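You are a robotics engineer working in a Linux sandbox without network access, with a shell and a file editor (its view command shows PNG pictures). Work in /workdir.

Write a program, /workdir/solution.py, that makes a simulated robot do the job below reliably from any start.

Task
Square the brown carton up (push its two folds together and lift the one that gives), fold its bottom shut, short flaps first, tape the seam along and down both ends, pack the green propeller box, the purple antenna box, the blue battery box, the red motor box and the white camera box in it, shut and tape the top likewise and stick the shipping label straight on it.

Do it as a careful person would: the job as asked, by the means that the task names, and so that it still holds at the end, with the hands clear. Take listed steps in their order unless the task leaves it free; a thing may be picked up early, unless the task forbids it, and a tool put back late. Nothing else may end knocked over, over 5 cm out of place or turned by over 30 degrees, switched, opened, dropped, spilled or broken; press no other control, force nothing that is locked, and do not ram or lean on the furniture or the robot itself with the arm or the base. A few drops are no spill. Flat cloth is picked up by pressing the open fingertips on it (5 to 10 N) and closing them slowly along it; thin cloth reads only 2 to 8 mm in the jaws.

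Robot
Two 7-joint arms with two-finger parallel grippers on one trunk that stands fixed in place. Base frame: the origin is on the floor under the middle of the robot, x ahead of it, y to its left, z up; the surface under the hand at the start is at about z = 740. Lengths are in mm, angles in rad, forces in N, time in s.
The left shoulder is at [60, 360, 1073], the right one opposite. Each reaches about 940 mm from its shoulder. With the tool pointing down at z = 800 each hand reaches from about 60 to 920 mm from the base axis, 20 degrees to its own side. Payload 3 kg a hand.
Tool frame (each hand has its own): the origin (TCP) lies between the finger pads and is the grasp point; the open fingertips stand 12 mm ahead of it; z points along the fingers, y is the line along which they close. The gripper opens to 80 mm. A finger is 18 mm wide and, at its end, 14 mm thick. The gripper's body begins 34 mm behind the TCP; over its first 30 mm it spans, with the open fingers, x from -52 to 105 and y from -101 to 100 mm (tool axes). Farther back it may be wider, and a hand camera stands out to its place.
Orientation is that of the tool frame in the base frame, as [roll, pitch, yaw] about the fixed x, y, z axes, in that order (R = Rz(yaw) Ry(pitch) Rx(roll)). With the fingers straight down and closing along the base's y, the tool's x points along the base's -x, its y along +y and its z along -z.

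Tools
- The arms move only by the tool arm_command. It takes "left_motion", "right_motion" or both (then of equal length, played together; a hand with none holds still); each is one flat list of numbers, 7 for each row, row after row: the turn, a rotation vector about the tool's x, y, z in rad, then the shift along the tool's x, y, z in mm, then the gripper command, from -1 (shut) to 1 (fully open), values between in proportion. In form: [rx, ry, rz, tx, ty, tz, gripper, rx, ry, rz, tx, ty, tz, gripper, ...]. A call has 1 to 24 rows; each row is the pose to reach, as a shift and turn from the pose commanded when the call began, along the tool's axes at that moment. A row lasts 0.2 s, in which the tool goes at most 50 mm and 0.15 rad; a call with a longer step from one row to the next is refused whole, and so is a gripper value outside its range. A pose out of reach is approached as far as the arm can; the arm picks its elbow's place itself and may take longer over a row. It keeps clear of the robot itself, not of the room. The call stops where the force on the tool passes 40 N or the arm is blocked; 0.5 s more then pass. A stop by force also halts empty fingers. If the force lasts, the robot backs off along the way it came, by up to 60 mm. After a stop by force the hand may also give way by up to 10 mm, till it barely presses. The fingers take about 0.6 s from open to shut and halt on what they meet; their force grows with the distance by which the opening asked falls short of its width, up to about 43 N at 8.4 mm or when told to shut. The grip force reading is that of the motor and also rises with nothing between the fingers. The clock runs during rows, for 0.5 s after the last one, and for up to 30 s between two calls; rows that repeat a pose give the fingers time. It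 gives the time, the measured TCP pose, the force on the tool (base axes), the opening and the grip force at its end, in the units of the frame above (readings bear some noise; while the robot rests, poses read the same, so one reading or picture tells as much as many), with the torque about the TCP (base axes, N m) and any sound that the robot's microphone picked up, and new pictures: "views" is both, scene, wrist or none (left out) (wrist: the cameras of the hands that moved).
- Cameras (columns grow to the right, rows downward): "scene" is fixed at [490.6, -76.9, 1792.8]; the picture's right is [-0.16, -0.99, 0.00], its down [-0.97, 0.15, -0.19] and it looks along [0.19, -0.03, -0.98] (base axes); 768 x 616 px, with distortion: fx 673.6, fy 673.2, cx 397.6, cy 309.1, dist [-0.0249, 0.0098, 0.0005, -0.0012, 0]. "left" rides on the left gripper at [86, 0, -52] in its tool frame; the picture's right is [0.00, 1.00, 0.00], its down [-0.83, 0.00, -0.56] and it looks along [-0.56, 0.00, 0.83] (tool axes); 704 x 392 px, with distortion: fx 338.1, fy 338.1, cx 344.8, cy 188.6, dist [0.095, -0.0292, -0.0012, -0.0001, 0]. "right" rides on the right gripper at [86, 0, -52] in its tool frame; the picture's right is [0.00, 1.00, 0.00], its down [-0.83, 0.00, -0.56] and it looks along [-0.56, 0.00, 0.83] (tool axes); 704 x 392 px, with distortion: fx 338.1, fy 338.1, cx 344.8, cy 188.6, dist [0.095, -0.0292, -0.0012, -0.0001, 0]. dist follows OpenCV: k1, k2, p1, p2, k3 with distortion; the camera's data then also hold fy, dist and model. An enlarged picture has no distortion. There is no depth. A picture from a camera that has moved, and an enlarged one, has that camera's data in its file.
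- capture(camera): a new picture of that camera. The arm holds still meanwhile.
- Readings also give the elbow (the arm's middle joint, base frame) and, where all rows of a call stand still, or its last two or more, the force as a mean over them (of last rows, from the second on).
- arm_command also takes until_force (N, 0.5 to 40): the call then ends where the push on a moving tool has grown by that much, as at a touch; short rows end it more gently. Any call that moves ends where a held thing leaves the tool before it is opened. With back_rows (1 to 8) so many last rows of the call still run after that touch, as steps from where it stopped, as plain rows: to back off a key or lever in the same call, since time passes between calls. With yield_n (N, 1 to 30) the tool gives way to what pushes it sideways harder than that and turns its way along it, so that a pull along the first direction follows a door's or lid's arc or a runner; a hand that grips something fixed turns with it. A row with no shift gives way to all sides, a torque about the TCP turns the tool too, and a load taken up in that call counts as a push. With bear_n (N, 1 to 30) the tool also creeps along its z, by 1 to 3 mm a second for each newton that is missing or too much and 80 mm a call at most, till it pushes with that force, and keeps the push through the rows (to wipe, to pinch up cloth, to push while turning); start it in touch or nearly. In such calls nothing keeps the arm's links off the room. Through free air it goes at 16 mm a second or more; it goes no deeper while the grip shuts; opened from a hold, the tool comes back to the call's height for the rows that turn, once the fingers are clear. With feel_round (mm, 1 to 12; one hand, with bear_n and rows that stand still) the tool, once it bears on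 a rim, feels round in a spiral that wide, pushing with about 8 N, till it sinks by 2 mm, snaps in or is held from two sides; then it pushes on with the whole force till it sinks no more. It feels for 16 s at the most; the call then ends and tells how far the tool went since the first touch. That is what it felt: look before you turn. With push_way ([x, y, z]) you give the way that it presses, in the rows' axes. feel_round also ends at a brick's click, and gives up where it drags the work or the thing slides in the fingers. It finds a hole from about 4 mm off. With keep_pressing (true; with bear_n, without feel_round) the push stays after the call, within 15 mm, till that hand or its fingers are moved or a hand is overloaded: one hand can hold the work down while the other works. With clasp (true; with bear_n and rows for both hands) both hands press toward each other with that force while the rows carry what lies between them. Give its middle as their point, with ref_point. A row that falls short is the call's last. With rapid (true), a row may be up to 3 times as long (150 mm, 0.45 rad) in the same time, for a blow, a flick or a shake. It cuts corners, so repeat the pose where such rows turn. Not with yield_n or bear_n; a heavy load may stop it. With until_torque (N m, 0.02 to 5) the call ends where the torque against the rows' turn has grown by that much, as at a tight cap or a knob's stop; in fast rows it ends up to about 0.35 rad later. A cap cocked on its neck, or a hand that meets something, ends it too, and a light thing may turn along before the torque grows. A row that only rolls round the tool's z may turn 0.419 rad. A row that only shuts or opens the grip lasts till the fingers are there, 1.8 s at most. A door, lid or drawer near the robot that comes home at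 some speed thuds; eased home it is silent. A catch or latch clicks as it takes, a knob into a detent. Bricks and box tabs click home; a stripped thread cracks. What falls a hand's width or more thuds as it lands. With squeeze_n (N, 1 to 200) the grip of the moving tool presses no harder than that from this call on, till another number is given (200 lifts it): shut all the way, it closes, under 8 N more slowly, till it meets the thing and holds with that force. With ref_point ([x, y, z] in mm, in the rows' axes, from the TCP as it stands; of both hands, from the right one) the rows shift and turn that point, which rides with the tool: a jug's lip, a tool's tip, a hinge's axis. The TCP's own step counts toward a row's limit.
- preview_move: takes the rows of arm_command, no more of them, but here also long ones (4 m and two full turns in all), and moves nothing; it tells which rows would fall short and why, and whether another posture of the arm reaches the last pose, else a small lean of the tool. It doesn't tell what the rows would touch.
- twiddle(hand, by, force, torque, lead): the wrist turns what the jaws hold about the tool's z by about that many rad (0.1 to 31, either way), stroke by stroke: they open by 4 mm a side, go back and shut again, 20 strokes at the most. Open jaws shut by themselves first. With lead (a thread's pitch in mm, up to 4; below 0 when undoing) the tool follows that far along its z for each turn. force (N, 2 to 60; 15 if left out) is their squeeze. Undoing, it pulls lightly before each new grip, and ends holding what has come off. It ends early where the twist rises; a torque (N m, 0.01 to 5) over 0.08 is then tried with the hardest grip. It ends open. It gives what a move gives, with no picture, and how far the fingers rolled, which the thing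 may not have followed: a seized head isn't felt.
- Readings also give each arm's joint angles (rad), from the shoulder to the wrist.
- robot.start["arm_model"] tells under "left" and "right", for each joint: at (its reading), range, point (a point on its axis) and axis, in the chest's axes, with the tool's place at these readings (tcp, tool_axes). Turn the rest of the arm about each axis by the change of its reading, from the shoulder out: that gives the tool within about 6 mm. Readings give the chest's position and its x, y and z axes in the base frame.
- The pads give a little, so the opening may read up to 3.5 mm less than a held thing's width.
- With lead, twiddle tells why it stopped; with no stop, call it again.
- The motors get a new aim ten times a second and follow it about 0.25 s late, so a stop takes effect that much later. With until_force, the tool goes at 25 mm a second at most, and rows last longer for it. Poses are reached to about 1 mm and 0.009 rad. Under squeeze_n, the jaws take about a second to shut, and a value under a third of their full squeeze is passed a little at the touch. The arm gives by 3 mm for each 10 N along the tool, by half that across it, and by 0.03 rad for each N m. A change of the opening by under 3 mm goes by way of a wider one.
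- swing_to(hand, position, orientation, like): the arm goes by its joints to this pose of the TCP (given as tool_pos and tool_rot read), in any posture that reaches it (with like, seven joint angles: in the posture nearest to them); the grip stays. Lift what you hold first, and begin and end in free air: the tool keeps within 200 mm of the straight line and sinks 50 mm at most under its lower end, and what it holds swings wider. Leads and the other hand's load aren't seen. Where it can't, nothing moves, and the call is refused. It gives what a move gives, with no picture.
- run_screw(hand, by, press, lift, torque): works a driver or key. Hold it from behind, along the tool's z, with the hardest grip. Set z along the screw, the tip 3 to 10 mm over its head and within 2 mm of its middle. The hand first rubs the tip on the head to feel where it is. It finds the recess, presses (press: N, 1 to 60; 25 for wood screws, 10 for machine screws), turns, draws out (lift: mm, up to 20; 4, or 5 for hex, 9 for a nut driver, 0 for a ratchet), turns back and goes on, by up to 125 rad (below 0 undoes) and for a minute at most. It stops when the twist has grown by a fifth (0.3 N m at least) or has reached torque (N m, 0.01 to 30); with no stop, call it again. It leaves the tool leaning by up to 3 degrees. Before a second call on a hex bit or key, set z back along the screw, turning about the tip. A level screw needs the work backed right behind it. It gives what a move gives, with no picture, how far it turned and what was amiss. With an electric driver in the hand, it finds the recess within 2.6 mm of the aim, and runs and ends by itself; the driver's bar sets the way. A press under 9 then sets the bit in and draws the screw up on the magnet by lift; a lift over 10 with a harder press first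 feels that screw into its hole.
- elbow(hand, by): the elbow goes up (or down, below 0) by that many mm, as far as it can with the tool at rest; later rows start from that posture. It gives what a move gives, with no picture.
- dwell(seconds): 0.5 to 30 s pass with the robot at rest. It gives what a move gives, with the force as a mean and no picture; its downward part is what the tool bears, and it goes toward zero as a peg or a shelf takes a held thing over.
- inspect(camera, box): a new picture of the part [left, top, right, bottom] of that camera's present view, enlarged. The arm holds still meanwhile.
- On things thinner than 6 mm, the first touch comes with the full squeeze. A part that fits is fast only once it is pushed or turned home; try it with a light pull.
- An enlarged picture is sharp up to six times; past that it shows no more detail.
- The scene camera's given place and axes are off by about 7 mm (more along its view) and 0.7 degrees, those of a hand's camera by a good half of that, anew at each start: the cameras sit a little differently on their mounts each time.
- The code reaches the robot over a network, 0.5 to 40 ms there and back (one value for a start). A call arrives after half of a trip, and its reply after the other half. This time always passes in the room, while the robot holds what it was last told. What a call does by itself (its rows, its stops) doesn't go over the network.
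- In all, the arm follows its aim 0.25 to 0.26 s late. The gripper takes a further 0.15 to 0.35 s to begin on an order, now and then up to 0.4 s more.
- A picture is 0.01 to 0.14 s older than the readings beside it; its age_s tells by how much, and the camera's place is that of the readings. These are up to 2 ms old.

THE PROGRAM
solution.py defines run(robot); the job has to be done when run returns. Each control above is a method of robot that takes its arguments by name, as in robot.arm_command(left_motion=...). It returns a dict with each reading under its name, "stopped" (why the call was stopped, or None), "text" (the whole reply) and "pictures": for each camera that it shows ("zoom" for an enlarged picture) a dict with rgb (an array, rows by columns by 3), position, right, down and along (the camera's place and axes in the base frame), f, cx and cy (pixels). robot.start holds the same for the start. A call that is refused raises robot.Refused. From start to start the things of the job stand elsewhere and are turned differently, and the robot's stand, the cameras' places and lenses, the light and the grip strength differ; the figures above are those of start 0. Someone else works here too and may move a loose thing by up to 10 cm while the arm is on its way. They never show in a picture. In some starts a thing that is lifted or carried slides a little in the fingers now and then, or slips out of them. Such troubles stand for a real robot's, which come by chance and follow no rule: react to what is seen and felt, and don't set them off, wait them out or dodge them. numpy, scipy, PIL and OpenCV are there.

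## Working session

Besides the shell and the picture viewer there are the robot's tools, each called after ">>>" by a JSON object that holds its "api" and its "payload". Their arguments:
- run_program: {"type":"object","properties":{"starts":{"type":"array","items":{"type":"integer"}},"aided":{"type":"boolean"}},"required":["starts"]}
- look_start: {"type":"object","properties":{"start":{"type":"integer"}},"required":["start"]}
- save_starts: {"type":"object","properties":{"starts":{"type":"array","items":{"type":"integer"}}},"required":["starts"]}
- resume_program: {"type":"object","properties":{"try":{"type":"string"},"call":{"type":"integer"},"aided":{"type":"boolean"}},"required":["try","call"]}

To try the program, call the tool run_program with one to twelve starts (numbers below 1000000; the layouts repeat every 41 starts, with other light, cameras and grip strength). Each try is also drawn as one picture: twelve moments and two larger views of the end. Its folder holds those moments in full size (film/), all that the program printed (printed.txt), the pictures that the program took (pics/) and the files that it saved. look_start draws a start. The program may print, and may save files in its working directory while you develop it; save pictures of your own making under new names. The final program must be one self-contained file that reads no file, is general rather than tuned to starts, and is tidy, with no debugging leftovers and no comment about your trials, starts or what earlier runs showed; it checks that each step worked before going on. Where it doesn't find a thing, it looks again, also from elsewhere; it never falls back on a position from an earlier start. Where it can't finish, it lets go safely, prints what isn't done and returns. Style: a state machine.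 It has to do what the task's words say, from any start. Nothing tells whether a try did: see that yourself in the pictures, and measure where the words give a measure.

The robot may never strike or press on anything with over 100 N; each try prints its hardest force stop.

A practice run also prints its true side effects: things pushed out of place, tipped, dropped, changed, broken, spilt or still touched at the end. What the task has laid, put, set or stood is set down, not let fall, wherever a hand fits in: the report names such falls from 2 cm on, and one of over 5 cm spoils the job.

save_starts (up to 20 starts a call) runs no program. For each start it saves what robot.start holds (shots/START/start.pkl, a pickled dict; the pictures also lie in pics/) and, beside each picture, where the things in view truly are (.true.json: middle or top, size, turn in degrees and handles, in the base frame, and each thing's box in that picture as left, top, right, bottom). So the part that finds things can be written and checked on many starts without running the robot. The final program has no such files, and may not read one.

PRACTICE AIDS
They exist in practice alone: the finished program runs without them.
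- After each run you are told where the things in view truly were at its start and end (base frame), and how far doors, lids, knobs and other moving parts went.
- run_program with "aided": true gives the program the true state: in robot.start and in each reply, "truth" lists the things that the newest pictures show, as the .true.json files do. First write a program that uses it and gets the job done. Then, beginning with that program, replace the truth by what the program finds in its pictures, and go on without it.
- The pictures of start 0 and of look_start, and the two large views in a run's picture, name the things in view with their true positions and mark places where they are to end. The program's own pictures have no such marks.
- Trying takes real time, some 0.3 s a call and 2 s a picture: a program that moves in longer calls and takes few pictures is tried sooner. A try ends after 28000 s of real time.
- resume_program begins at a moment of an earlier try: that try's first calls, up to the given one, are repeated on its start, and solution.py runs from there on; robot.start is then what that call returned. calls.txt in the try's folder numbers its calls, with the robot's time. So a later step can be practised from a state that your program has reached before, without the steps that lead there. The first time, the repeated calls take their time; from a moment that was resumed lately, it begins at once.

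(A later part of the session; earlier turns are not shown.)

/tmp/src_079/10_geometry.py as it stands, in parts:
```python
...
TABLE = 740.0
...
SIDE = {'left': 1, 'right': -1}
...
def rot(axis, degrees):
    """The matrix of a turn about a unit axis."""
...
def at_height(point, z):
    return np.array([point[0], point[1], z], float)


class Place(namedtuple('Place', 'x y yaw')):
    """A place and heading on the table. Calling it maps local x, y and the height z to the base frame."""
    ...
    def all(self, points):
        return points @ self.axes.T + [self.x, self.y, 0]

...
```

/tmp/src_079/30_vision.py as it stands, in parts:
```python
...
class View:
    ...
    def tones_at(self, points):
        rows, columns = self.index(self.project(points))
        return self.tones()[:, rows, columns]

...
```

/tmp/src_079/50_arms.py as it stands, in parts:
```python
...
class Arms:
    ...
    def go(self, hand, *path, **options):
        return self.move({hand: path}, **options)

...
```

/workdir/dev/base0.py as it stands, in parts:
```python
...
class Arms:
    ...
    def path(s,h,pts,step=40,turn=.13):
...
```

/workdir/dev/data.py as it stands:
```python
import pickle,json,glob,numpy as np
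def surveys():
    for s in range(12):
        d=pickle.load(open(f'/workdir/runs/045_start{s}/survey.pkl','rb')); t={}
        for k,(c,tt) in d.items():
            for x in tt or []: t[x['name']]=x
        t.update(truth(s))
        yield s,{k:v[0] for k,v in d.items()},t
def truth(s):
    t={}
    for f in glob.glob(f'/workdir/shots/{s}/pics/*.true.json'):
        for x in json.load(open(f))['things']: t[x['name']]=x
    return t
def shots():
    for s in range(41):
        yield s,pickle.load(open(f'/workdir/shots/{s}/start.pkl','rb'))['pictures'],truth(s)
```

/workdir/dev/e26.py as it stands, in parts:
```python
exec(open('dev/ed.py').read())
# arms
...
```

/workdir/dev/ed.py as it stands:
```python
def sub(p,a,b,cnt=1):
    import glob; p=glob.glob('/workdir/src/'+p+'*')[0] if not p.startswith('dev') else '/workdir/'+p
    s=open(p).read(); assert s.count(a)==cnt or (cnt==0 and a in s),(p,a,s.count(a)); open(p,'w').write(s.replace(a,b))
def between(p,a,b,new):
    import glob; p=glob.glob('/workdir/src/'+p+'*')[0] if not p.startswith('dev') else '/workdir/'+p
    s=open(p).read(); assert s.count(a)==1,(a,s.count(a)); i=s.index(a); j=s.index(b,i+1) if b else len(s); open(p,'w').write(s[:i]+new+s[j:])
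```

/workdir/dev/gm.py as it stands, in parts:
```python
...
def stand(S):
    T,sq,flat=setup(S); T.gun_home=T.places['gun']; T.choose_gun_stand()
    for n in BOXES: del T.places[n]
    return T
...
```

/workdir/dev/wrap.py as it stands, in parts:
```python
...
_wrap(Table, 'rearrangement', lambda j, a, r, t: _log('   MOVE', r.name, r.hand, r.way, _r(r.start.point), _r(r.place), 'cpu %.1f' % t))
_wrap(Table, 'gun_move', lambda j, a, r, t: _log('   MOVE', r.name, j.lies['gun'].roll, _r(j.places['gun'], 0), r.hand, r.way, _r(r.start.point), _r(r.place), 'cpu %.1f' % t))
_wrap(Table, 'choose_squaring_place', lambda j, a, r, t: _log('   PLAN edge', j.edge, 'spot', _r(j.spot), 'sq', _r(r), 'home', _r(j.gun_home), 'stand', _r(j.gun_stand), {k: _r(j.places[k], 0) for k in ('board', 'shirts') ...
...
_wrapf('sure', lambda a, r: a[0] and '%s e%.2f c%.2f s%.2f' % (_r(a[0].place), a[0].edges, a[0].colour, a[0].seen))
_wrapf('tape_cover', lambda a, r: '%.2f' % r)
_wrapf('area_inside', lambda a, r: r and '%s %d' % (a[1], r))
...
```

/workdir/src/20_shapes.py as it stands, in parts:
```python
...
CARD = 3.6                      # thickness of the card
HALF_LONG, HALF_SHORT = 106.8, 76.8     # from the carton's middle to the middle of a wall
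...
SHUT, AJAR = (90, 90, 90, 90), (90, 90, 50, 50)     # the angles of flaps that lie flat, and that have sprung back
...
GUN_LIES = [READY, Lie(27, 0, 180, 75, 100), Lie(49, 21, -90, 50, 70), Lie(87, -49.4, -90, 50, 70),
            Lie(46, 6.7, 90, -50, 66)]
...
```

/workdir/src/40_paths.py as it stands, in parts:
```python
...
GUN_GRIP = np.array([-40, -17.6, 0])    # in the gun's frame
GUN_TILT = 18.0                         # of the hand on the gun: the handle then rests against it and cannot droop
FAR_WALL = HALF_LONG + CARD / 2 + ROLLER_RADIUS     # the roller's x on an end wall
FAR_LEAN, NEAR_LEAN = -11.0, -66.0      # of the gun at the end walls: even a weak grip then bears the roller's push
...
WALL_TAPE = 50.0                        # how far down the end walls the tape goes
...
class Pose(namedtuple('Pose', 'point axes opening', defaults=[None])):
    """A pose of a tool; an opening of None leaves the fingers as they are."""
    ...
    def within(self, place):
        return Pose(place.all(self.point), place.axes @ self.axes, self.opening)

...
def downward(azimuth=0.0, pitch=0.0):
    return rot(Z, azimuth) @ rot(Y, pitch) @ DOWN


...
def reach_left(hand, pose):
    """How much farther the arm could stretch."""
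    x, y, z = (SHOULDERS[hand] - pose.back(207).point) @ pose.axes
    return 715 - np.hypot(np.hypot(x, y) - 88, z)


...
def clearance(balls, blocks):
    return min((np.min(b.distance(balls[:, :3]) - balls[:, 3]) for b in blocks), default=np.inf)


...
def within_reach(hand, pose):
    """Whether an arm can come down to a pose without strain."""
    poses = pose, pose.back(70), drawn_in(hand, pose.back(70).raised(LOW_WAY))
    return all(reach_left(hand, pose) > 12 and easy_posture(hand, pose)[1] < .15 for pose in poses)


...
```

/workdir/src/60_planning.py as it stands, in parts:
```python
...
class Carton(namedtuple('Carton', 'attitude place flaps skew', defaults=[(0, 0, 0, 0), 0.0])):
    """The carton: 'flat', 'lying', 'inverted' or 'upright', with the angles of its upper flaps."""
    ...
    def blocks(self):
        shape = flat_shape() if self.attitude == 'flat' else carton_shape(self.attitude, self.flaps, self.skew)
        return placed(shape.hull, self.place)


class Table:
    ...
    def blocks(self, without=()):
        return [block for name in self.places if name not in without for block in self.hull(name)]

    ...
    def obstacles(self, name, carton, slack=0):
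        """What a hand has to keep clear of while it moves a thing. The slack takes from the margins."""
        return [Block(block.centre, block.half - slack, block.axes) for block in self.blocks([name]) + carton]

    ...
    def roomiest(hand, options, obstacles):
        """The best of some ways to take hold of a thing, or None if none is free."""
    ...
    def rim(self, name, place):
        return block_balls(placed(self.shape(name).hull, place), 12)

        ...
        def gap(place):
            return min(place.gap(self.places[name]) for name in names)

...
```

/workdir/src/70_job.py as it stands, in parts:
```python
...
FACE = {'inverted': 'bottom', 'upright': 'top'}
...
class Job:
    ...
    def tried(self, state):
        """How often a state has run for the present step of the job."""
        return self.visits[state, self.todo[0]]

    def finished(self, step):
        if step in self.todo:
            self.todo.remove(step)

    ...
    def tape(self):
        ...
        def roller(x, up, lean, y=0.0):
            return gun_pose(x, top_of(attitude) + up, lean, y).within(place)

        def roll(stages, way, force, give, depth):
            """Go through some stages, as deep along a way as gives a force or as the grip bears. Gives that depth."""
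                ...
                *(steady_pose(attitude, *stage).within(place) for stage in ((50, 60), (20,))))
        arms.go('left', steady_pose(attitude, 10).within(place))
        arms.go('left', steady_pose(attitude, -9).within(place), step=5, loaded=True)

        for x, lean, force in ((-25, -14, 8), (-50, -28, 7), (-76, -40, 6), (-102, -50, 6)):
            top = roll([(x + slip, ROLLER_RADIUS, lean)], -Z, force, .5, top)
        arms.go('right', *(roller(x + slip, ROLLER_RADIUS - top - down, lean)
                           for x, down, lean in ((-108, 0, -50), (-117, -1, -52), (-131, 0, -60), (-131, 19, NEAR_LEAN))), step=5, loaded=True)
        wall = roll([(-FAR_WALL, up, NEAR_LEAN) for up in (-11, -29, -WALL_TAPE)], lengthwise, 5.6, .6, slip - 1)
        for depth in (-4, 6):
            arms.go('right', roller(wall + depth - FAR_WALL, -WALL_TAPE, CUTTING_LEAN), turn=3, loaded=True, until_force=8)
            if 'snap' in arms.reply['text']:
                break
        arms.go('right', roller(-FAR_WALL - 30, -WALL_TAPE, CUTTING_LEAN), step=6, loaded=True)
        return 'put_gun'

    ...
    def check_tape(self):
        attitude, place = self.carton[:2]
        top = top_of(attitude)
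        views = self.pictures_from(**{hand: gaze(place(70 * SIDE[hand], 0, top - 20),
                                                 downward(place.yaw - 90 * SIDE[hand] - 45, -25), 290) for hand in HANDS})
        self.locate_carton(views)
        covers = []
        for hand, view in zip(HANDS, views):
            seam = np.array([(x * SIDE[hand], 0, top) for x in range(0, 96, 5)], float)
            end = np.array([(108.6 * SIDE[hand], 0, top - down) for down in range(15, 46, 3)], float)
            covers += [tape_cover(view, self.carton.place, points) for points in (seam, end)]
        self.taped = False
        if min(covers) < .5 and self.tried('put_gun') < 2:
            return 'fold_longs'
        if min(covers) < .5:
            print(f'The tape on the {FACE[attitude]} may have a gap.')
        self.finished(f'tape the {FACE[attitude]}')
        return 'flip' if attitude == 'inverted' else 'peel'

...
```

```bash
cd /workdir; cat src/40_paths.py
```

```text
# ---------------------------------------------------------------- hand poses and paths

DOWN = np.diag([-1.0, 1.0, -1.0])       # fingers down, closing along y, the camera toward -x
SHOULDERS = {hand: np.array([60, 360 * SIDE[hand], 1073]) for hand in HANDS}
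CAMERA = np.array([86, 0, -52.0])       # in the tool's frame
GAZE = unit([-.45, 0, .89])             # the middle of the picture's part above the fingers
HIGH = TABLE + 370                      # clear of everything on the table
LOW_WAY = TABLE + 300                   # the same, unless the carton stands on its open flaps
GUN_GRIP = np.array([-40, -17.6, 0])    # in the gun's frame
GUN_TILT = 18.0                         # of the hand on the gun: the handle then rests against it and cannot droop
FAR_WALL = HALF_LONG + CARD / 2 + ROLLER_RADIUS     # the roller's x on an end wall
FAR_LEAN, NEAR_LEAN = -11.0, -66.0      # of the gun at the end walls: even a weak grip then bears the roller's push
CARRYING_LEAN = -60.0                   # keeps the gun low and its handle toward the open table
CUTTING_LEAN = -29.0                    # brings the blade to the near wall
WALL_TAPE = 50.0                        # how far down the end walls the tape goes
STAND_OFFSET = 42.0                     # of the clasp from the lying carton's middle, upward
FLIP_OFFSET = 21.0                      # of the clasp from half the walls' height, toward the top
# Heights and openings at the label: the hand rises as it shuts, so that the lower pad follows the free end's swing.
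PINCH = ((3.5, 23), (3.5, 23), (7, 15), (10.5, 8), (14, 0), (14, 0), (14, 0))


class Pose(namedtuple('Pose', 'point axes opening', defaults=[None])):
    """A pose of a tool; an opening of None leaves the fingers as they are."""

    def shifted(self, by):
        return self._replace(point=self.point + by)

    def back(self, by):
        return self.shifted(-by * self.axes[:, 2])

    def raised(self, z):
        return self._replace(point=at_height(self.point, max(z, self.point[2])))

    def righted(self, degrees):
        """Turned so that the fingers point more downward; level fingers turn by the whole angle."""
        turn = Rotation.from_rotvec(np.cross(Z, self.axes[:, 2]) * np.radians(degrees))
        return self._replace(axes=turn.as_matrix() @ self.axes)

    def opened(self, opening):
        return self._replace(opening=opening)

    def toward(self, other, share):
        turn = Rotation.from_matrix(self.axes.T @ other.axes).as_rotvec()
        return Pose(self.point + (other.point - self.point) * share,
                    self.axes @ Rotation.from_rotvec(turn * share).as_matrix(), other.opening)

    def within(self, place):
        return Pose(place.all(self.point), place.axes @ self.axes, self.opening)

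    def carried(self, old, new):
        """The same pose relative to a thing that went from one place to another."""
        return Pose(old.local(self.point), old.axes.T @ self.axes, self.opening).within(new)


def fingertip(point, axes, opening=None, x=0.0, y=0.0):
    """The pose that brings the spot (x, y) of the fingertips' plane to a point."""
    return Pose(np.asarray(point, float) - axes @ [x, y, 12], axes, opening)


def downward(azimuth=0.0, pitch=0.0):
    return rot(Z, azimuth) @ rot(Y, pitch) @ DOWN


def sideways(hand, lean, twist=0.0):
    """The hand comes from its own side, leaning by this much from upright, the camera on top."""
    return rot(Y, twist) @ rot(X, -SIDE[hand] * lean) @ downward(90 * SIDE[hand])


def gaze(point, axes, distance):
    """The pose from which the hand's camera sees a point."""
    return Pose(point - axes @ (CAMERA + GAZE * distance), axes, 80)


def azimuth_of(axes):
    return np.degrees(np.arctan2(-axes[0, 1], axes[1, 1]))


def easy_posture(hand, pose):
    """The joint angles (rad) that reach a pose with the elbow about on top, and how strained they are."""
    s, z = SIDE[hand], pose.axes[:, 2]
    last = np.linspace(-3.35, 1.8, 52)
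    out = -np.outer(np.cos(last), pose.axes[:, 0]) - s * np.outer(np.sin(last), pose.axes[:, 1])
    hinge = np.outer(np.cos(last), pose.axes[:, 1]) - s * np.outer(np.sin(last), pose.axes[:, 0])
    wrist = pose.back(207).point - 88 * out - SHOULDERS[hand]
    span, level = np.linalg.norm(wrist, axis=1), np.hypot(wrist[:, 0], wrist[:, 1])
    dip = np.arccos(np.minimum((span ** 2 + 47600) / (786 * span), 1)) + .21 - np.arcsin(wrist[:, 2] / span)
    ahead = wrist * [1, 1, 0] / level[:, None]
    forearm = ahead * np.cos(dip)[:, None] - np.outer(np.sin(dip), Z)
    over = ahead * np.sin(dip)[:, None] + np.outer(np.cos(dip), Z)
    roll = -s * np.arctan2((hinge * over).sum(1), ahead[:, 0] * hinge[:, 1] - ahead[:, 1] * hinge[:, 0])
    bend = np.arctan2((forearm * out).sum(1), forearm @ z)
    strain = np.abs((forearm * hinge).sum(1)) + np.maximum(np.abs(roll) - 2.3, 0) + np.maximum(-.15 - bend, 0)
    strain += np.maximum(260 - span, 0) / 100 + np.maximum(span - 712, 0) / 20
    k = np.argmin(strain + .08 * np.abs(roll))
    return np.array([-s * np.arctan2(wrist[k, 1], wrist[k, 0]), .1, 0, 2.1, roll[k], bend[k], last[k]]), strain[k]


def wrist_turn(hand, joints):
    """The turn from the forearm to the tool."""
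    return Rotation.from_euler('ZYZ', joints[4:] * [-SIDE[hand], 1, -SIDE[hand]])


def reach_left(hand, pose):
    """How much farther the arm could stretch."""
    x, y, z = (SHOULDERS[hand] - pose.back(207).point) @ pose.axes
    return 715 - np.hypot(np.hypot(x, y) - 88, z)


def drawn_in(hand, pose):
    """The pose, shifted toward the shoulder as far as needed to reach it."""
    while reach_left(hand, pose) < 15:
        pose = pose.shifted(10 * unit(at_height(SHOULDERS[hand] - pose.point, 0)))
    return pose


def hand_balls(pose):
    """The hand and wrist as rows of centre and radius."""
    half = (80 if pose.opening is None else pose.opening) / 2
    balls = [(0, y, z, 22) for y in (-79, -52, -26, 0, 26, 52, 79) for z in (-56, -84)]
    balls += [(-34, 0, -60, 20), (50, 0, -72, 18), (91, 0, -62, 24), (0, 0, -132, 50), (0, 0, -215, 95)]
    for s in (-1, 1):
        balls += [(0, s * (half + 7), 4, 8), (0, s * (half + 13), -11, 11), (0, s * (half + 14), -26, 12)]
        balls += [(x, s * 93, -42, 9) for x in (-11, 11)]
    balls = np.array(balls, float)
    balls[:, :3] = pose.point + balls[:, :3] @ pose.axes.T
    return balls


def forearm_balls(hand, pose):
    """The forearm: its broad end stands off from the tool's axis toward the shoulder, and the rest rises to the elbow."""
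    point, z = pose.back(207).point, pose.axes[:, 2]
    hinge = unit(np.cross(z, SHOULDERS[hand] - point))
    wrist = point + 88 * np.cross(hinge, z)
    rising = unit(SHOULDERS[hand] + 300 * Z - wrist)
    return np.array([(*(wrist + offset), 60) for offset in (-85 * hinge, 0 * hinge, 85 * hinge, 90 * rising, 180 * rising)])


def arm_balls(hand, pose):
    return np.vstack([hand_balls(pose), forearm_balls(hand, pose)])


def between_balls(some, others):
    return np.min(np.linalg.norm(some[:, None, :3] - others[:, :3], axis=-1) - some[:, None, 3] - others[:, 3])


def lowest(balls):
    return np.min(balls[:, 2] - balls[:, 3])


def block_balls(blocks, spacing=25):
    """Points on the edges of blocks, as balls without radius."""
    lines = np.concatenate([b.edges() for b in blocks])
    points = np.vstack([points_on(lines, *sample_lines(lines, spacing)), *(b.corners() for b in blocks)])
    return np.column_stack([points, np.zeros(len(points))])


def balls_along(poses, hand=None):
    """The hand at some poses; with the forearm if it is told which hand."""
    return np.vstack([arm_balls(hand, pose) if hand else hand_balls(pose) for pose in poses])


def balls_within(balls, place):
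    return np.column_stack([place.all(balls[:, :3]), balls[:, 3]])


def clearance(balls, blocks):
    return min((np.min(b.distance(balls[:, :3]) - balls[:, 3]) for b in blocks), default=np.inf)


def fold_pose(hand, angle, lift, bite):
    """A hand at its fold of the flat carton, opened to an angle, in the flat carton's frame.

    With a lift of 0 the long panel lies on the table, with 1 the two folds are level.
    """
    opened = np.radians(angle)
    rise = lift * np.arctan2(150 * np.sin(opened), 210 + 150 * np.cos(opened))
    hinge = np.array([0, -30, TABLE + np.interp(angle, [10, 60], [4.0, 6.6])])
    left = hinge + 210 * np.array([0, np.cos(rise), np.sin(rise)])
    right = hinge + 150 * np.array([0, -np.cos(opened - rise), np.sin(opened - rise)])
    inward = unit(right - left) * bite
    if hand == 'left':
        lean = np.clip(angle - np.degrees(rise) - 15, 8, np.interp(lift, [.3, 1], [35, 75]))
        return fingertip(left + inward, rot(X, -lean) @ downward(-90), 50, -9)
    return fingertip(right - inward, rot(X, np.interp(angle, [10, 60], [8, 30])) @ downward(90), 50, -9)


def squaring_path(hand):
    """Push the folds together, lift the one that gives, go on past square and come back."""
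    stages = [(angle, np.clip((angle - 15) / 30, 0, 1)) for angle in (2, 2, 5, 8, 11, *range(15, 136, 5))]
    stages += [(angle, 1) for angle in range(130, 109, -5)] + [(105, .8), (105, .6), (102, .4), (100, .3), (96, .2)]
    return [fold_pose(hand, angle, lift, np.interp(angle, [8, 25, 40], [9, 2, 0])) for angle, lift in stages]


def clasp_pose(hand, half, z, twist, lean=68):
    """A hand with both fingertips on a wall that is half a width from the middle."""
    return fingertip([0, SIDE[hand] * (half + 9 * abs(np.cos(np.radians(lean)))), z], sideways(hand, lean, twist), 60)


def flip_pose(hand, half, z, twist):
    return clasp_pose(hand, half, z, twist, np.interp(abs(twist), [0, 180], [68, 122]))


def short_flap_pose(hand, attitude, inward, up, roll=15):
    """One finger at a short flap, inward and up from its hinge. The left hand has the flap at +x."""
    s = SIDE[hand]
    axes = rot(Y, roll * s) @ (downward(-90) if attitude == 'inverted' else downward(-90 * s, -12))
    point = [s * (HALF_LONG - inward), 0, MIDDLE[attitude] + SHORT_HINGE + up]
    return fingertip(point, axes, 80, y=-40 * s * np.sign(axes[0, 1]))


def short_flap_path(hand, attitude):
    """Fold a short flap in. The empty carton's flaps are bent far past flat, so that they stay down."""
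    stages = [(-38, 115, 5), (-38, 48, 5), (-25, 48, 8), (0, 44), (20, 32), (29, 15), (29, 0), (29, -9)]
    if attitude == 'inverted':
        stages += [(29, -15), (24, -30, 10), (18, -32, 7), (14, -32, 5), (10, -32, 3.5), (6, -32, 2),
                   *[(2, -32, 0)] * 4, (20, -25, 10), (29, -10)]
    return [short_flap_pose(hand, attitude, *stage) for stage in stages + [(29, 20), (20, 60, 10), (0, 115, 5)]]


def holding_path():
    """The left hand's fingers take the two short top flaps down, one after the other.

    The gap between these flaps is as wide as the open fingers, so the hand first leans to the one at +x.
    """
    stages = [(70, 110, 15), (70, 62, 15), (66, 52, 15), (52, 38, 15), (43, 28, 15), (45, 18, 11), (54, 1, 0)]
    return [fingertip([x, 45, MIDDLE['upright'] + SHORT_HINGE + up], rot(Y, tilt) @ downward(-90, -10), 80, y=54)
            for x, up, tilt in stages]


def long_flap_pose(hand, attitude, angle, radius, off=0.0, x=82.0, inside=False):
    """The fingertips on the long flap at the hand's side, which is bent inward by an angle."""
    s = SIDE[hand]
    bent = rot(X, s * angle)
    normal = bent @ Y * (-s if inside else s)
    axes = downward(-90 * s, -22) if inside else sideways(hand, 65)
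    hinge = np.array([x, s * HALF_SHORT, MIDDLE[attitude] + LONG_HINGE])
    point = hinge + bent @ Z * radius + normal * (CARD / 2 + 9 * abs(axes[:, 0] @ normal) + off)
    return fingertip(point, axes, 40 if inside else 6)


def spreading_path(hand):
    """Bend a long top flap far outward from the inside, so that it stays out of the hand's way."""
    stages = [(0, 150, 20), (0, 100, 20), (0, 68, 20)]
    stages += [(-angle, np.interp(angle, [0, 45, 90], [68, 62, 54])) for angle in range(0, 151, 10)]
    stages += [(-angle, 54) for angle in range(135, 50, -15)] + [(-40, 150)]
    return [long_flap_pose(hand, 'upright', *stage, x=0, inside=True) for stage in stages]


def closing_path(hand, attitude, angle, x=82.0):
    """Come behind a long flap that stands at an angle, and bend it flat."""
    if angle < -25:
        stages = [(-60, 160), (angle - 25, 105), (angle - 33, 60)]
    else:
        stages = [(0, 130, 60), (0, 45, 40), (min(angle, 45), 45, 18)]
    bends = np.linspace(max(stages[-1][0], -100), 90, int(90 - stages[-1][0]) // 10 + 1)
    stages += [(bend, np.interp(bend, [0, 50], [62 if angle < -25 else 45, 45])) for bend in bends] + [(90, 45, -2)]
    return [long_flap_pose(hand, attitude, *stage, x=x) for stage in stages]


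def top_of(attitude):
    return MIDDLE[attitude] + LONG_HINGE + CARD / 2


def catching_pose(attitude, angle, off=0.0, up=0.0):
    """The left hand bends its long flap with one finger, leaning away from the right arm."""
    point = np.array([-80, HALF_SHORT, MIDDLE[attitude] + LONG_HINGE + up]) + rot(X, angle) @ [0, CARD / 2 + off, 39]
    return fingertip(point, rot(X, -18) @ DOWN, 80, y=40)


def straddle_pose(attitude):
    """The left hand presses a finger on each long flap."""
    return fingertip([-80, 0, top_of(attitude) - 6], downward(0, -8), 80)


def steady_pose(attitude, up, out=0.0):
    """The left hand holds the carton down beside the seam."""
    return fingertip([10, 55 + out, top_of(attitude) + up], sideways('left', 65), 50, -9)


def gun_pose(x, z, lean, y=0.0):
    """The right hand with the gun's roller at this place; the handle leans toward +x by the angle."""
    gun = rot(Y, lean) @ np.column_stack([-Z, X, -Y])
    return Pose(np.array([x, y, z]) + gun @ (GUN_GRIP - ROLLER), gun @ downward(0, -GUN_TILT))


def gun_balls(pose):
    """The gun in the hand."""
    rims = [circle(*centre[:2], face, radius, count) for face in (-27, 27)
            for centre, radius, count in ((ROLL, 54, 12), (ROLLER, ROLLER_RADIUS, 6))]
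    points = np.vstack([*rims, HANDLE.corners()]) - GUN_GRIP
    return np.column_stack([pose.point + points @ downward(0, -GUN_TILT) @ pose.axes.T, np.full(len(points), 3)])


def gun_grasp(lie=READY, opening=60):
    """The right hand at the handle of the lying gun; it keeps farther from a roll that stands on edge."""
    origin, axes = gun_frame(lie)
    return Pose(origin + axes @ (GUN_GRIP - (10 if lie.slope else 0) * X), downward(0, -GUN_TILT - 1 - lie.slope), opening)


def sliding_grasps(lie):
    """Ways to hold the lying gun for sliding it: by the handle, or by a roll that stands on edge."""
    origin, axes = gun_frame(lie)
    hands = [downward(azimuth, pitch) for pitch in (0, -20, 20, -35, 35) for azimuth in (0, 180)]
    by_handle = [Pose(origin + axes @ [x, GUN_GRIP[1], 0], hand, 48).raised(TABLE + 20) for hand in hands for x in (-85, -125)]
    by_roll = [Pose(origin + axes @ ROLL, hand, 77).back(38) for hand in hands]
    return by_handle + by_roll if lie.slope else by_handle


def gun_way(grasp, place, x, y):
    """The way just over the table on which the gun is turned on edge, its roller ending at x, y from the carton."""
    end = gun_pose(x, TABLE, CARRYING_LEAN, y).within(place)
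    poses = [grasp.toward(end, share) for share in np.linspace(0, 1, 9)]
    return [pose.shifted((TABLE + 22 - lowest(np.vstack([gun_balls(pose), hand_balls(pose)]))) * Z) for pose in poses]


def gun_approach(attitude):
    """The gun comes round the carton's far corner and rises to its attitude for taping."""
    return [gun_pose(FAR_WALL + x, top_of(attitude) - WALL_TAPE, lean, y)
            for x, lean, y in ((45, -42, -140), (42, -25, -85), (24, FAR_LEAN, -20), (16, FAR_LEAN, 0))]


def label_pinch_pose():
    """The left hand's jaws over and under the label's free end, in the feeder's frame."""
    return fingertip([-35, 0, LABEL_HEIGHT], rot(Y, -55) @ downward(-90), 34)


def label_laying_pose(x, up, opening=None):
    return fingertip([x, 38, top_of('upright') + up], rot(Y, -42) @ downward(-90), opening)


def work_poses():
    """The poses that bound the work round the carton's spot, in its frame: by hand, and with the gun."""
    poses = {}
    for hand in HANDS:
        poses[hand] = [flip_pose(hand, half, MIDDLE['upright'] + FLIP_OFFSET, 0) for half in (75, 110)]
        poses[hand] += spreading_path(hand)[12:19:3] + closing_path(hand, 'upright', -75)[:5]
        poses[hand] += short_flap_path(hand, 'upright')[:3]
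        poses[hand] += [clasp_pose(hand, half, MIDDLE['inverted'], 45).shifted(STAND_OFFSET * X) for half in (105, 140)]
    taping = [gun_pose(x, top_of(attitude) + up, lean) for attitude in MIDDLE for x, up, lean in (
        (FAR_WALL + 14, -WALL_TAPE, FAR_LEAN), (FAR_WALL + 14, 20, -10), (99, 24, 0),
        (-FAR_WALL - 12, -12, NEAR_LEAN), (-FAR_WALL - 4, -WALL_TAPE, NEAR_LEAN))]
    return poses, taping


def within_reach(hand, pose):
    """Whether an arm can come down to a pose without strain."""
    poses = pose, pose.back(70), drawn_in(hand, pose.back(70).raised(LOW_WAY))
    return all(reach_left(hand, pose) > 12 and easy_posture(hand, pose)[1] < .15 for pose in poses)


def grasps(hand, place, size, pitches, rolls, at_end=False):
    """Ways to take a box, each with a measure of its awkwardness.

    At its end, a box is held by the top edge and hangs low once the hand is upright.
    """
    for quarter, pitch, roll in itertools.product(range(4), pitches, rolls):
        along, across = size[:2] if quarter % 2 == 0 else size[1::-1]
        if across > 50:
            continue
        turned = place.moved(turn=90 * quarter)
        axes = turned.axes @ rot(X, roll) @ downward(0, pitch)
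        if at_end:
            pose = Pose(turned(along / 2, 0, TABLE + size[2]) + axes @ [4, 0, 1], axes, across + 24)
        else:
            pose = Pose(turned(z=TABLE + size[2] - 1), axes, across + 24)
        if within_reach(hand, pose):
            yield pose, abs(pitch) / 6 + abs(roll) + abs(wrap(turned.yaw + 90 * SIDE[hand])) / 60


def presses(hand, place, tops):
    """Ways to set an edge of the shut fingers on a thing, each with a measure of its awkwardness."""
    for top, azimuth, pitch in itertools.product(tops, range(-180, 180, 30), (-20, 20, -32, 32, 45)):
        pose = fingertip(place(*top), downward(azimuth, pitch), 4, -9 * np.sign(pitch))
        if within_reach(hand, pose):
            yield pose, abs(top[0]) / 2 + abs(pitch) / 6 + abs(wrap(azimuth + 90 * SIDE[hand])) / 60
```

```bash
cd /workdir; grep -n "def tape_cover" -A 32 src/30_vision.py; cat dev/tc2.py; cat dev/tc.py; cat dev/gm.py; grep -n "^def \|^class \|    def " src/30_vision.py
```

```text
458:def tape_cover(view, place, points):
459-    """The share of these points on the carton's middle plane beside which the colour differs from the bare card's."""
460-    middle, *sides = (view.tones_at(place.all(points + y * Y)) for y in (8, -42, 42))
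461-    return np.mean(np.min([np.linalg.norm(middle - side, axis=0) for side in sides], axis=0) > .1)
462-
463-
464-class Eyes:
465-    """Takes pictures and keeps what is known of the cameras: their true mounting and the table's colour in each."""
466-
467-    def __init__(self, robot, arms):
468-        self.robot, self.arms = robot, arms
469-        self.mounts = {hand: (np.eye(3), np.zeros(3)) for hand in HANDS}
470-        self.wood = {}
471-        self.given = {}             # each camera's stated place and axes, in its tool's frame
472-        for hand in HANDS:
473-            view, tool = View(robot.start['pictures'][hand]), arms.pose(hand)
474-            self.given[hand] = (view.eye - tool.point) @ tool.axes, tool.axes.T @ view.axes
475-
476-    def capture(self, hand):
477-        view = View(self.robot.capture(camera=hand)['pictures'][hand])
478-        eye, axes = self.given[hand]
479-        tool = view.axes @ np.linalg.inv(axes)
480-        view.tool = view.eye - tool @ eye, tool, self.arms.opening(hand)
481-        return view
482-
483-    def look(self, hand):
484-        view = self.capture(hand)
485-        origin, axes, opening = view.tool
486-        view.wood = self.wood.get(hand, view.wood)
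487-        view.remount(*self.mounts[hand])
488-        view.cover([block.carried(origin, axes) for block in finger_blocks(opening)])
489-        return view
490-
import sys; sys.path.insert(0,'/workdir/dev')
from tc import *
rows=[]
for run,caps,att,place,cov in tape_cases():
    if run<'069': continue
    top=top_of(att); out=[]
    for h,c in zip(HANDS,caps):
        v,_=run_view(run,c); s=SIDE[h]
        for pts in ([[(x*s+d,0,top) for d in (-4,-2,0,2,4)] for x in (10,30,50,70,90)],[[(108.6*s,0,top-z-d) for d in (-4,-2,0,2,4)] for z in (13,30,50)]):
            pts=np.array(pts,float)
            mid,a,b=(np.mean([v.tones_at(place.all(pts+y*Y)) for y in ys],axis=(0,-1)) for ys in ((-12,-8,8,12),(-44,-40,-36),(36,40,44)))
            d=mid-(a+b)/2
            out.append(' '.join('%3d'%(100*x) for x in np.linalg.norm(d[:2],axis=0)))
    print(run[:3]+run[9:].ljust(3),att[:3],' | '.join(out))
import re,os
exec(open('/workdir/dev/lib.py').read())
from PIL import Image
def run_view(run,call):
    d='/workdir/runs/'+run; rec=[json.loads(l) for l in open(d+'/truth.jsonl')]; calls=[r[0] for r in rec]
    files=sorted((f for f in glob.glob(d+'/pics/*.png') if not os.path.basename(f).startswith('000')),key=lambda f:int(os.path.basename(f).split('_')[0]))
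    files=files[len(files)-len(calls):]; k=calls.index(call); f=files[k]
    pic=json.load(open(f[:-4]+'.json')); pic['rgb']=np.array(Image.open(f).convert('RGB'))
    if 'fx' in pic and 'f' not in pic: pic['f']=pic['fx']
    v=View(pic); h=rec[k][1]; st=rec[k][3]
    R=v.axes@CT.T; o=v.eye-R@[86.42,-.08,-51.85]; v.tool=(o,R,st['open'][h])
    v.remount(np.array(st['mounts'][h][0]),np.array(st['mounts'][h][1])); v.wood=np.array(st['wood'].get(h,[0,0,0]))
    v.cover([b.carried(o,R) for b in finger_blocks(st['open'][h])]); return v,rec[k]
def tape_cases():
    for lg in sorted(glob.glob('/workdir/runs/0[5-9]*/log.txt')):
        run=lg.split('/')[-2]; L=open(lg).read().split('\n')
        for i,l in enumerate(L):
            if 'tape_cover' in l and 'tape_cover' not in L[i-1]:
                fit=[x for x in L[:i] if x.startswith('   FIT')][-1]; caps=[int(x.split()[0]) for x in L[:i] if 'capture check_tape' in x and 'locate_carton' not in x][-2:]
                m=re.match(r'\s+FIT (\w+) \[(.*?)\]',fit)
                yield run,caps,{'inv':'inverted','upr':'upright'}[m[1]],Place(*map(float,m[2].split(','))),[float(x.split()[1]) for x in L[i:i+4]]
if __name__=='__main__':
    for run,caps,att,place,cov in tape_cases():
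        out=[]
        try:
            for h,c in zip(HANDS,caps):
                v,_=run_view(run,c); top=top_of(att)
                seam = np.array([(x * SIDE[h], 0, top) for x in range(0, 96, 5)], float)
                end = np.array([(108.6 * SIDE[h], 0, top - down) for down in range(15, 46, 3)], float)
                for P in (seam,end):
                    mid,*sides=(v.tones_at(place.all(P+y*Y)) for y in (0,-42,42))
                    out.append(np.median(mid-(sides[0]+sides[1])/2,axis=1))
        except Exception as e: print(run,repr(e)); continue
        print(run,att[:3],cov,*out)
"""gun stands and planned gun recoveries from random falls"""
import sys; sys.path.insert(0,'/workdir/dev')
from mv import *
def stand(S):
    T,sq,flat=setup(S); T.gun_home=T.places['gun']; T.choose_gun_stand()
    for n in BOXES: del T.places[n]
    return T
if __name__=='__main__':
  if len(sys.argv)==1:
    for S in range(41):
        T=stand(S)
        if T.gun_stand!=T.gun_home:
            cb=Carton('inverted',T.spot,(90,90,0,0)).blocks(); m=T.gun_move(T.gun_stand,cb)
            print(S,np.round(T.gun_home),np.round(T.gun_stand),round(T.room_between_arms(T.spot,T.gun_stand)),m.way,round(clearance(T.rim('gun',T.gun_stand),T.fixtures(['gun']))))
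  else:
    for k in range(*map(int,sys.argv[1].split(':'))):
        rng=np.random.default_rng(k); S=k%41; T=stand(S); cb=Carton('inverted',T.spot,AJAR).blocks()
        while 1:
            p=T.spot.moved(rng.uniform(-200,300),rng.uniform(-380,-60))._replace(yaw=rng.uniform(-180,180)); T.lies['gun']=GUN_LIES[rng.integers(5)]
            if clearance(T.rim('gun',p),T.obstacles('gun',cb))>3 and p.y>T.gun_home.y-100 and p.x>T.edge+60: break
        T.places['gun']=p; out=[]; t0=time.time(); cr=T.cramps_gun(cb)
        if cr: c=Carton('inverted',T.spot,AJAR); cb=c._replace(place=T.choose_refuge(c)).blocks()
        try:
            for i in range(6):
                m=T.gun_move(T.gun_stand,cb); out.append('%s %s%s'%(m.hand[0],m.way+'R'*(m.start.opening>60),np.round(m.place).astype(int).tolist())); T.places['gun']=m.place
                if m.way in('low','high'): break
            else: out.append('LOOP')
        except Trouble as e: out.append('TROUBLE')
        print(k,GUN_LIES.index(T.lies["gun"]),"C" if cr else "",np.round(p).astype(int).tolist(),'%.0fs'%(time.time()-t0),' '.join(out).replace(', ',','),flush=True)
9:def ramp(value, zero, one):
27:class View:
30:    def __init__(self, picture):
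46:    def remount(self, turn, shift):
52:    def project(self, points):
56:    def on_plane(self, pixels, z):
61:    def cover(self, blocks):
71:    def tones(self):
77:    def colour(self, name):
83:    def edges(self, spread=0):
106:    def gradient_forms(picture, sigma):
111:    def index(self, pixels):
115:    def sweep(self, points, shifts):
123:    def tones_at(self, points):
127:    def colour_at(self, name, points):
130:    def crossings(self, points, tangents):
138:    def edges_at(self, pixels, bins):
145:    def blobs(self, name, z, least):
158:def in_sight(view, points, blocks):
166:def placed(blocks, place):
170:def visible_edges(view, shape, place, screens=(), thin=1):
178:def colour_probes(view, shape, place, screens=()):
193:def colour_score(view, probes, place, shifts):
202:def search(shape, views, about, radius, turns, screens=(), keep=3):
229:def align(lines_of, values, spans, views, samples_of):
261:        def best(trials):
272:def judge(shape, place, views, screens=()):
291:def refine(make, views, place, extra=(), extra_spans=(), screens=(), span=None):
297:    def lines_of(values):
300:    def samples_of(view, values):
308:def merit(fit):
312:def calibrate(view, origin, axes, opening):
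330:    def lines_of(values):
338:def best_fit(make, views, guesses, **options):
343:def find_near(shape, views, place, screens=()):
348:def patches(views, colour, z, least, most):
359:def showing(views, point):
363:def find_box(views, colour, size, screens=()):
374:def find_gun(views, lie, screens=()):
388:def find_feeder(views):
398:def find_large(shape, views, about, radius, turns):
404:def find_table_edge(views):
412:def support(views, lines, blocks, spacing):
426:def find_flaps(views, attitude, place, flaps, skew):
430:        def score(angle):
437:def find_carton(views, attitude, about, flaps, skew, radius):
439:    def make(skew, *angles):
452:def area_inside(view, colour, place):
458:def tape_cover(view, place, points):
464:class Eyes:
467:    def __init__(self, robot, arms):
476:    def capture(self, hand):
483:    def look(self, hand):
491:    def mount(self, hand):
501:    def trim(self, hand, views, shape, place):
519:    def learn_wood(self, camera, views):
```

```bash
cd /workdir; export OMP_NUM_THREADS=1; timeout 500 python dev/tc2.py; sed -n 1,30p src/30_vision.py; sed -n 68,82p src/30_vision.py; sed -n 120,130p src/30_vision.py
```

```text
06915  inv  67  61  40  11  18 |  62  69  77 | 110 110 109 112 114 | 136 121 113
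06920  inv  58  53  39  17  10 |  57  56  58 | 107 107 100 107 110 | 121 109 107
06920  upr  59  54  37  14  14 |  72  75  78 | 112 109 105 108 113 | 129 118 120
06928  inv  17   8  17  31  38 |  10  25  29 | 120 110  99 115 122 | 145 132 120
06933  inv  24  13   9  22  36 |   6   8  10 | 135 128 114 129 128 | 144 131 118
06933  inv  19   8  14  28  38 |   9  14   6 | 128 128 111 123 126 | 157 135 125
06936  inv  54  57  47  26   8 |  26  32  57 | 122 120 115 124 132 | 155 139 125
06939  inv  48  38  21   8  21 |  27  38  64 | 105 102  99 105 106 | 129 121 108
0697   inv  38  20   8  22  29 |  41  45  48 | 116 112 110 120 122 | 138 135 130
07115  inv  65  54  30   7  23 |  52  60  75 | 110 108 109 113 114 | 148 136 125
07128  inv  13   9  21  34  40 |   5  17  16 | 126 112 109 117 122 | 146 144 132
07128  upr   8  14  28  38  42 |  32  37  56 | 122 111 102 112 116 | 141 133 125
0713   inv  53  45  27   8  20 |  31  22  43 | 115 114 105 114 119 | 156 138 123
0713   upr  39  20   8  23  30 |  66  72  83 | 116 118 111 111 118 | 157   0 124
0713   upr  31  15  11  26  33 |  64  72  79 | 113 108 104 109 115 | 145 137 126
07133  inv  28  16   7  19  36 |   6   7   6 | 141 127 114 131 130 | 148 133 121
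07136  inv  45  31  12  15  27 |  28  22  41 | 116 115 111 120 124 | 159 143 132
07136  upr  36  19   9  24  32 |  61  66  78 | 116 110 110 116 120 | 142 138 129
0717   inv  56  44  25   7  20 |  50  63  64 | 117 118 113 121 123 | 138 128 125
0717   upr  43  27   7  20  29 |  76  73  89 | 114 108 109 114 120 | 148 137 126
07217  inv  55  38  12  19  34 |  40  55  63 | 107 108 108 113 115 | 153 136 115
07335  inv  49  37  17  11  28 |  22  36  54 | 128 121 118 131 122 | 157 149  77
07815  inv  68  68  54  26   9 |  45  69  80 | 107 109 110 115 117 | 140 128 123
07815  upr  58  42  14  17  32 |  83  86  94 | 115 113 115 115 117 | 148 138 135
07817  inv  54  37  11  19  34 |  35  39  61 | 116 113 111 121 121 | 134 123 118
07817  upr  43  21  11  30  40 |  76  78  80 | 110 115 111 114 117 | 153   1 131
07817  upr  28   9  21  37  42 |  78  83  84 | 112 113 111 112 116 | 152   1 129
0782   inv  46  25   8  26  39 |  17  19  43 | 134 129 127 135 137 | 155 144 132
0782   upr  43  20  12  32  42 |  51  40  47 | 142 134 126 132 136 | 144 140 126
07825  inv  23   8  17  28  33 |  27  32  38 | 118 114 113 122 129 | 145 133 123
07825  upr  17  26  31  32  28 |  58  62  68 | 117 114 111 113 124 | 143   1 106
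07828  inv   8  15  27  37  40 |   5  13  16 | 121 114 107 114 121 | 151 139 132
07828  upr   8  19  31  39  42 |  41  46  62 | 113 104  94 105 116 | 141 134 129
07833  inv  31  21   8  16  29 |   9   6   7 | 138 128 114 124 133 | 152 136 121
07833  upr  20   9  14  30  41 |  41  46  58 | 129 118 113 118 123 | 146 141 139
0787   inv  54  42  23   8  21 |  41  59  64 | 115 112 109 120 125 | 137 130 127
0787   upr  34  16  11  26  31 |  67  67  79 | 112 114 113 111 118 | 151 138 128
07913  inv  41  31  17   8  19 |  50  46  53 |  96  98  94 103 105 | 127 112 105
0792   inv  43  20  12  31  41 |   6  16  36 | 133 129 124 132 134 | 155 148 141
07925  inv  30  13  11  26  32 |  31  29  40 | 116 113 109 119 123 | 151 144 131
0793   inv  51  41  23   8  22 |  32  21  43 | 117 114 107 116 121 | 155 137 127
07935  inv  46  33  13  15  30 |  26  29  48 | 129 118 121 128 135 | 164 144 128
07938  inv  14   7  13  23  28 |  10   9  10 |  96  87  81  88  93 | 121 106  95
0794   inv  43  29  11  15  27 |  19  24  52 | 115 115 108 117 121 | 151 143 131
07940  inv  43  29  13  11  18 |  38  50  62 | 102 101  98 104 106 | 126 129 118

# ---------------------------------------------------------------- vision

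EDGE_BINS = 12                  # directions of edges that are told apart
UNSEEN = 0.15                   # what a point out of sight counts for
Fit = namedtuple('Fit', 'place extra edges colour seen')


def ramp(value, zero, one):
    return np.clip((value - zero) / (one - zero), 0, 1)


# Colours, from the logarithms of red/green, blue/green and brightness, each relative to the table's.
COLOURS = {
    'red': lambda a, b, v: ramp(a, .35, .6) * ramp(b, -.8, -.5),
    'green': lambda a, b, v: ramp(a, -.25, -.45) * ramp(b, .3, .1),
    'blue': lambda a, b, v: ramp(a, -.35, -.55) * ramp(b, .45, .65),
    'purple': lambda a, b, v: ramp(a, -.3, -.15) * ramp(b, .45, .65),
    'orange': lambda a, b, v: ramp(b, -.45, -.75),
    'white': lambda a, b, v: ramp(b, .08, .2) * ramp(b, .7, .55) * ramp(a, -.5, -.35) * ramp(v, -.8, -.4),
    'brown': lambda a, b, v: ramp(np.abs(a), .25, .15) * ramp(b, .22, .12) * ramp(b, -.7, -.5),
    'wood': lambda a, b, v: COLOURS['brown'](a, b, v) * ramp(v, -1.1, -.7),
    'dark': lambda a, b, v: ramp(v, -.4, -.7) * ramp(b, -.2, .1),
}


class View:
    """An undistorted picture with its camera, and maps of its edges and colours."""

    def __init__(self, picture):
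                cv2.fillConvexPoly(mask, cv2.convexHull(self.project(corners[ahead]).astype(np.int32)), 1)
        self.valid &= mask == 0

    def tones(self):
        if 'tones' not in self.maps:
            red, green, blue = np.moveaxis(np.log(cv2.GaussianBlur(self.rgb.astype(np.float32), (0, 0), .8) + 4), -1, 0)
            self.maps['tones'] = np.stack([red - green, blue - green, green])
        return self.maps['tones']

    def colour(self, name):
        if name not in self.maps:
            share = COLOURS[name](*(self.tones() - self.wood[:, None, None].astype(np.float32)))
            self.maps[name] = np.where(self.valid, share, .3).astype(np.float32)
        return self.maps[name]

                for k, size in enumerate((self.width, self.height)))
        return v.astype(np.int32) * self.width + u.astype(np.int32)

    def tones_at(self, points):
        rows, columns = self.index(self.project(points))
        return self.tones()[:, rows, columns]

    def colour_at(self, name, points):
        return self.colour(name)[self.index(self.project(points))]

    def crossings(self, points, tangents):
```

```bash
cd /workdir; export OMP_NUM_THREADS=1; cat > /tmp/e1.py <<'E'
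exec(open('dev/ed.py').read())
sub('70',"""        wall = roll([(-FAR_WALL, up, NEAR_LEAN) for up in (-11, -29, -WALL_TAPE)], lengthwise, 5.6, .6, slip - 1)
""","""        wall = slip - 1
        for hop in ((-11,), (-11, -30), (-30, -WALL_TAPE)):     # pushed down this wall, the roller would wedge
            arms.go('right', *(roller(wall - 7 - FAR_WALL, up, NEAR_LEAN) for up in hop), step=6, loaded=True)
            wall = roll([(-FAR_WALL, hop[-1], NEAR_LEAN)], lengthwise, 5.6, .6, wall)
""")
between('30','def tape_cover','class Eyes','''def tape_contrast(view, place, point, way):
    """How much the hue round a point on the strip's line, which runs along a way, differs from the bare card's beside it."""
    stretch = point + np.outer((-4, -2, 0, 2, 4), way)
    strip, bare = (np.mean([view.tones_at(place.all(stretch + s * y * Y))[:2] for y in ys for s in (-1, 1)], axis=(0, 2))
                   for ys in ((8, 12), (36, 40, 44)))
    return np.linalg.norm(strip - bare)


''')
between('70','        covers = []\n','        self.finished(f\'tape the','''        spots = [(x, 0, X) for x in range(10, 91, 20)] + [(HALF_LONG + CARD / 2, down, Z) for down in (13, 30, 50)]
        whole = all(tape_contrast(view, self.carton.place, [x * SIDE[hand], 0, top - down], way) > .03
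                    for hand, view in zip(HANDS, views) for x, down, way in spots)
        self.taped = False
        if not whole and self.tried('put_gun') < 3:
            return 'fold_longs'
        if not whole:
            print(f'The tape on the {FACE[attitude]} may have a gap.')
''')
E
python /tmp/e1.py; sed -i "s/_wrapf('tape_cover', lambda a, r: '%.2f' % r)/_wrapf('tape_contrast', lambda a, r: '%.2f' % r)/; s/_wrap(Table, 'gun_move', lambda j, a, r, t: _log('   MOVE', r.name/_wrap(Table, 'gun_move', lambda j, a, r, t: _log('   MOVE none', j.lies['gun'].roll, _r(j.places['gun'], 0)) if r is None else _log('   MOVE', r.name/" dev/wrap.py; cat dev/lib.py | head -20; cat dev/mv.py | head -30; timeout 300 python dev/gm.py 3:4
```

```text
import sys,glob,time,pickle,json
sys.path.insert(0,'/workdir/dev')
for _f in sorted(glob.glob('/workdir/src/[1-9]*.py')): exec(compile(open(_f).read(),_f,'exec'))
from data import *
np.set_printoptions(precision=2,suppress=True,linewidth=200)
CT=np.column_stack([[0,1,0],unit([-.827,0,-.562]),unit([-.562,0,.827])])
def draw(view,lines,im=None,col=(0,255,255),sc=2):
    if im is None: im=cv2.resize(view.rgb[...,::-1],None,fx=sc,fy=sc,interpolation=cv2.INTER_CUBIC)
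    for p in view.project(np.asarray(lines).reshape(-1,3)):
        if np.abs(p).max()<5000: cv2.circle(im,tuple(((p+.5)*sc*8-4).astype(int)),8,col,-1,cv2.LINE_AA,3)
    return im
def drawfit(view,shape,place,im=None,col=(0,255,255),sc=2):
    w,s=visible_edges(view,shape,place)
    return draw(view,place()+points_on(shape.lines,w,s)@place.axes.T,im,col,sc)
import os
def calib(s):
    f=f'/workdir/dev/cal/{s}.pkl'
    if not os.path.exists(f):
        os.makedirs('/workdir/dev/cal',exist_ok=True); d=pickle.load(open(f'/workdir/shots/{s}/start.pkl','rb')); out={}
        for h in HANDS:
"""list the planned moves of boxes for layouts"""
import sys; sys.path.insert(0,'/workdir/dev')
from lib import *
import time, os
LL=pickle.load(open('/workdir/dev/lay.pkl','rb'))
cache='/workdir/dev/spots.pkl'
SP=pickle.load(open(cache,'rb')) if os.path.exists(cache) else {}
def setup(S):
    L=LL[S]; T=Table(); T.edge=L['edge']
    for k in ('gun',*T.shapes,*BOXES): T.places[k]=Place(*L[k])
    if S not in SP:
        T.choose_spot(); SP[S]=(tuple(T.spot),tuple(T.choose_squaring_place())); pickle.dump(SP,open(cache,'wb'))
    T.spot=Place(*SP[S][0]); return T,Place(*SP[S][1]),Place(*L['flat'])
def fmt(m,T): return '%s:%s%s%s->%s'%(m.name,m.hand[0],'' if m.way!='dragged' else ' DRAG',np.round(T.places[m.name]).astype(int).tolist(),np.round(m.place).astype(int).tolist())
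if __name__=='__main__':
  for S in [int(a) for a in sys.argv[1:]] or range(41):
    T,sq,flat=setup(S); out=[]; t0=time.time()
    try:
        for i in range(20):
            route=T.choose_route(flat,sq)
            needed=np.vstack([balls_within(np.vstack(T.work_balls()),T.spot),T.sweep(route),balls_within(T.squaring_balls(),sq)])
            room=lambda n,p: clearance(needed,placed(T.shape(n).hull,p))
            names=[n for n in BOXES if room(n,T.places[n])<8 or not T.packing_grasp(n,T.places[n],T.spot)]
            if not names: break
            m=T.rearrangement(names,lambda n,p: room(n,p)>25 and T.packing_grasp(n,p,T.spot),placed(flat_shape().hull,flat))
            out.append(fmt(m,T)); T.places[m.name]=m.place
        out.append('|')
        cb=placed(carton_shape('upright',SPREAD).blocks,T.spot)
        for n in BOXES:
            for i in range(8):
3 4  [500, -541, 108] 1s r slid[600,-491,24] r slid[550,-491,24] r slid[600,-491,24] r slid[550,-491,24] r slid[600,-491,24] r slid[550,-491,24] LOOP
```

```bash
cd /workdir; export OMP_NUM_THREADS=1; cat > /tmp/d.py <<'E'
import sys; sys.path.insert(0,'/workdir/dev')
from gm import *
for S in range(41):
    T=stand(S); cb=Carton('inverted',T.spot,AJAR).blocks(); obstacles=T.obstacles('gun',cb); goal=T.gun_stand
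    out=[]
    for lie in GUN_LIES[1:]:
        release = Pose(at_height(GUN_GRIP, TABLE + lie.release), rot(X, lie.tip) @ downward(0, -GUN_TILT - 1), 48)
        c=Counter()
        for x,y,turn in itertools.product(range(-150, 101, 50), range(0, 121, 40), (0, -20, 20, 180)):
            place=Place(goal.x+x,goal.y+y,goal.yaw+turn); p=release.within(place)
            why='rim' if clearance(T.rim('gun', place), obstacles) <= 35 else 'reach' if not within_reach('right',p) else 'tight' if reach_left('right',p)>=370 else 'room' if T.roomiest('right',[(p,0)],obstacles) is None else 'ok'
            c[why]+=1
        out.append(c['ok'] or dict(c))
    print(S,np.round(goal),out,flush=True)
E
timeout 550 python /tmp/d.py
```

```text
0 [ 688. -537.   10.] [51, 59, 59, 18]
1 [ 714. -607.  -15.] [50, 51, 51, 20]
2 [ 686. -555.    6.] [44, 48, 48, 18]
3 [ 581. -496.   24.] [33, 31, 31, {'reach': 36, 'rim': 46, 'tight': 9, 'room': 5}]
4 [ 758. -476.    0.] [20, 20, 20, 1]
5 [ 722. -464.   -4.] [42, 44, 44, 12]
6 [ 668. -648.   12.] [46, 65, 65, 26]
7 [ 827. -562.    6.] [21, 26, 26, 15]
8 [ 732. -622.   31.] [11, 26, 26, 18]
9 [ 680. -585.    3.] [58, 65, 65, 30]
10 [ 694. -531.    9.] [53, 60, 60, 27]
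11 [ 691. -602.   -1.] [53, 60, 60, 27]
12 [ 723. -585.    5.] [50, 62, 62, 32]
13 [ 751. -459.   -8.] [56, 58, 58, 6]
14 [ 782. -557.    8.] [26, 32, 32, 18]
15 [ 685. -538.   14.] [39, 42, 42, 6]
16 [ 636. -534.   18.] [45, 51, 51, 10]
17 [ 751. -474.   14.] [23, 24, 24, 2]
18 [ 637. -529.   10.] [40, 39, 39, 4]
19 [ 649. -535.   -1.] [46, 44, 44, 5]
20 [ 758. -499.    4.] [45, 48, 48, 9]
21 [ 625. -505.   19.] [36, 36, 36, 2]
22 [ 695. -495.    1.] [47, 49, 49, 17]
23 [ 609. -528.   16.] [57, 60, 60, 11]
24 [ 754. -535.    0.] [29, 32, 32, 8]
25 [ 620. -362.   24.] [25, 23, 23, {'reach': 22, 'tight': 9, 'rim': 55, 'room': 10}]
26 [ 703. -569.    2.] [36, 41, 41, 14]
27 [ 649. -496.  -13.] [55, 56, 56, 14]
28 [ 740. -500.    7.] [42, 47, 47, 23]
29 [ 831. -484.    8.] [25, 28, 28, 7]
30 [ 727. -537.   10.] [43, 50, 50, 7]
31 [ 673. -495.   11.] [42, 44, 44, 8]
32 [ 785. -558.   13.] [32, 42, 42, 24]
33 [ 687. -532.   24.] [20, 21, 21, {'reach': 19, 'tight': 5, 'rim': 67, 'room': 5}]
34 [ 755. -602.    5.] [40, 48, 48, 23]
35 [ 580. -452.   24.] [31, 28, 28, 1]
36 [ 632. -657.    9.] [43, 56, 56, 14]
37 [ 616. -488.   24.] [33, 33, 33, 1]
38 [ 743. -494.    0.] [23, 23, 23, 4]
39 [ 628. -542.   -6.] [48, 46, 46, 6]
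40 [ 692. -382.   12.] [43, 42, 42, 5]
```

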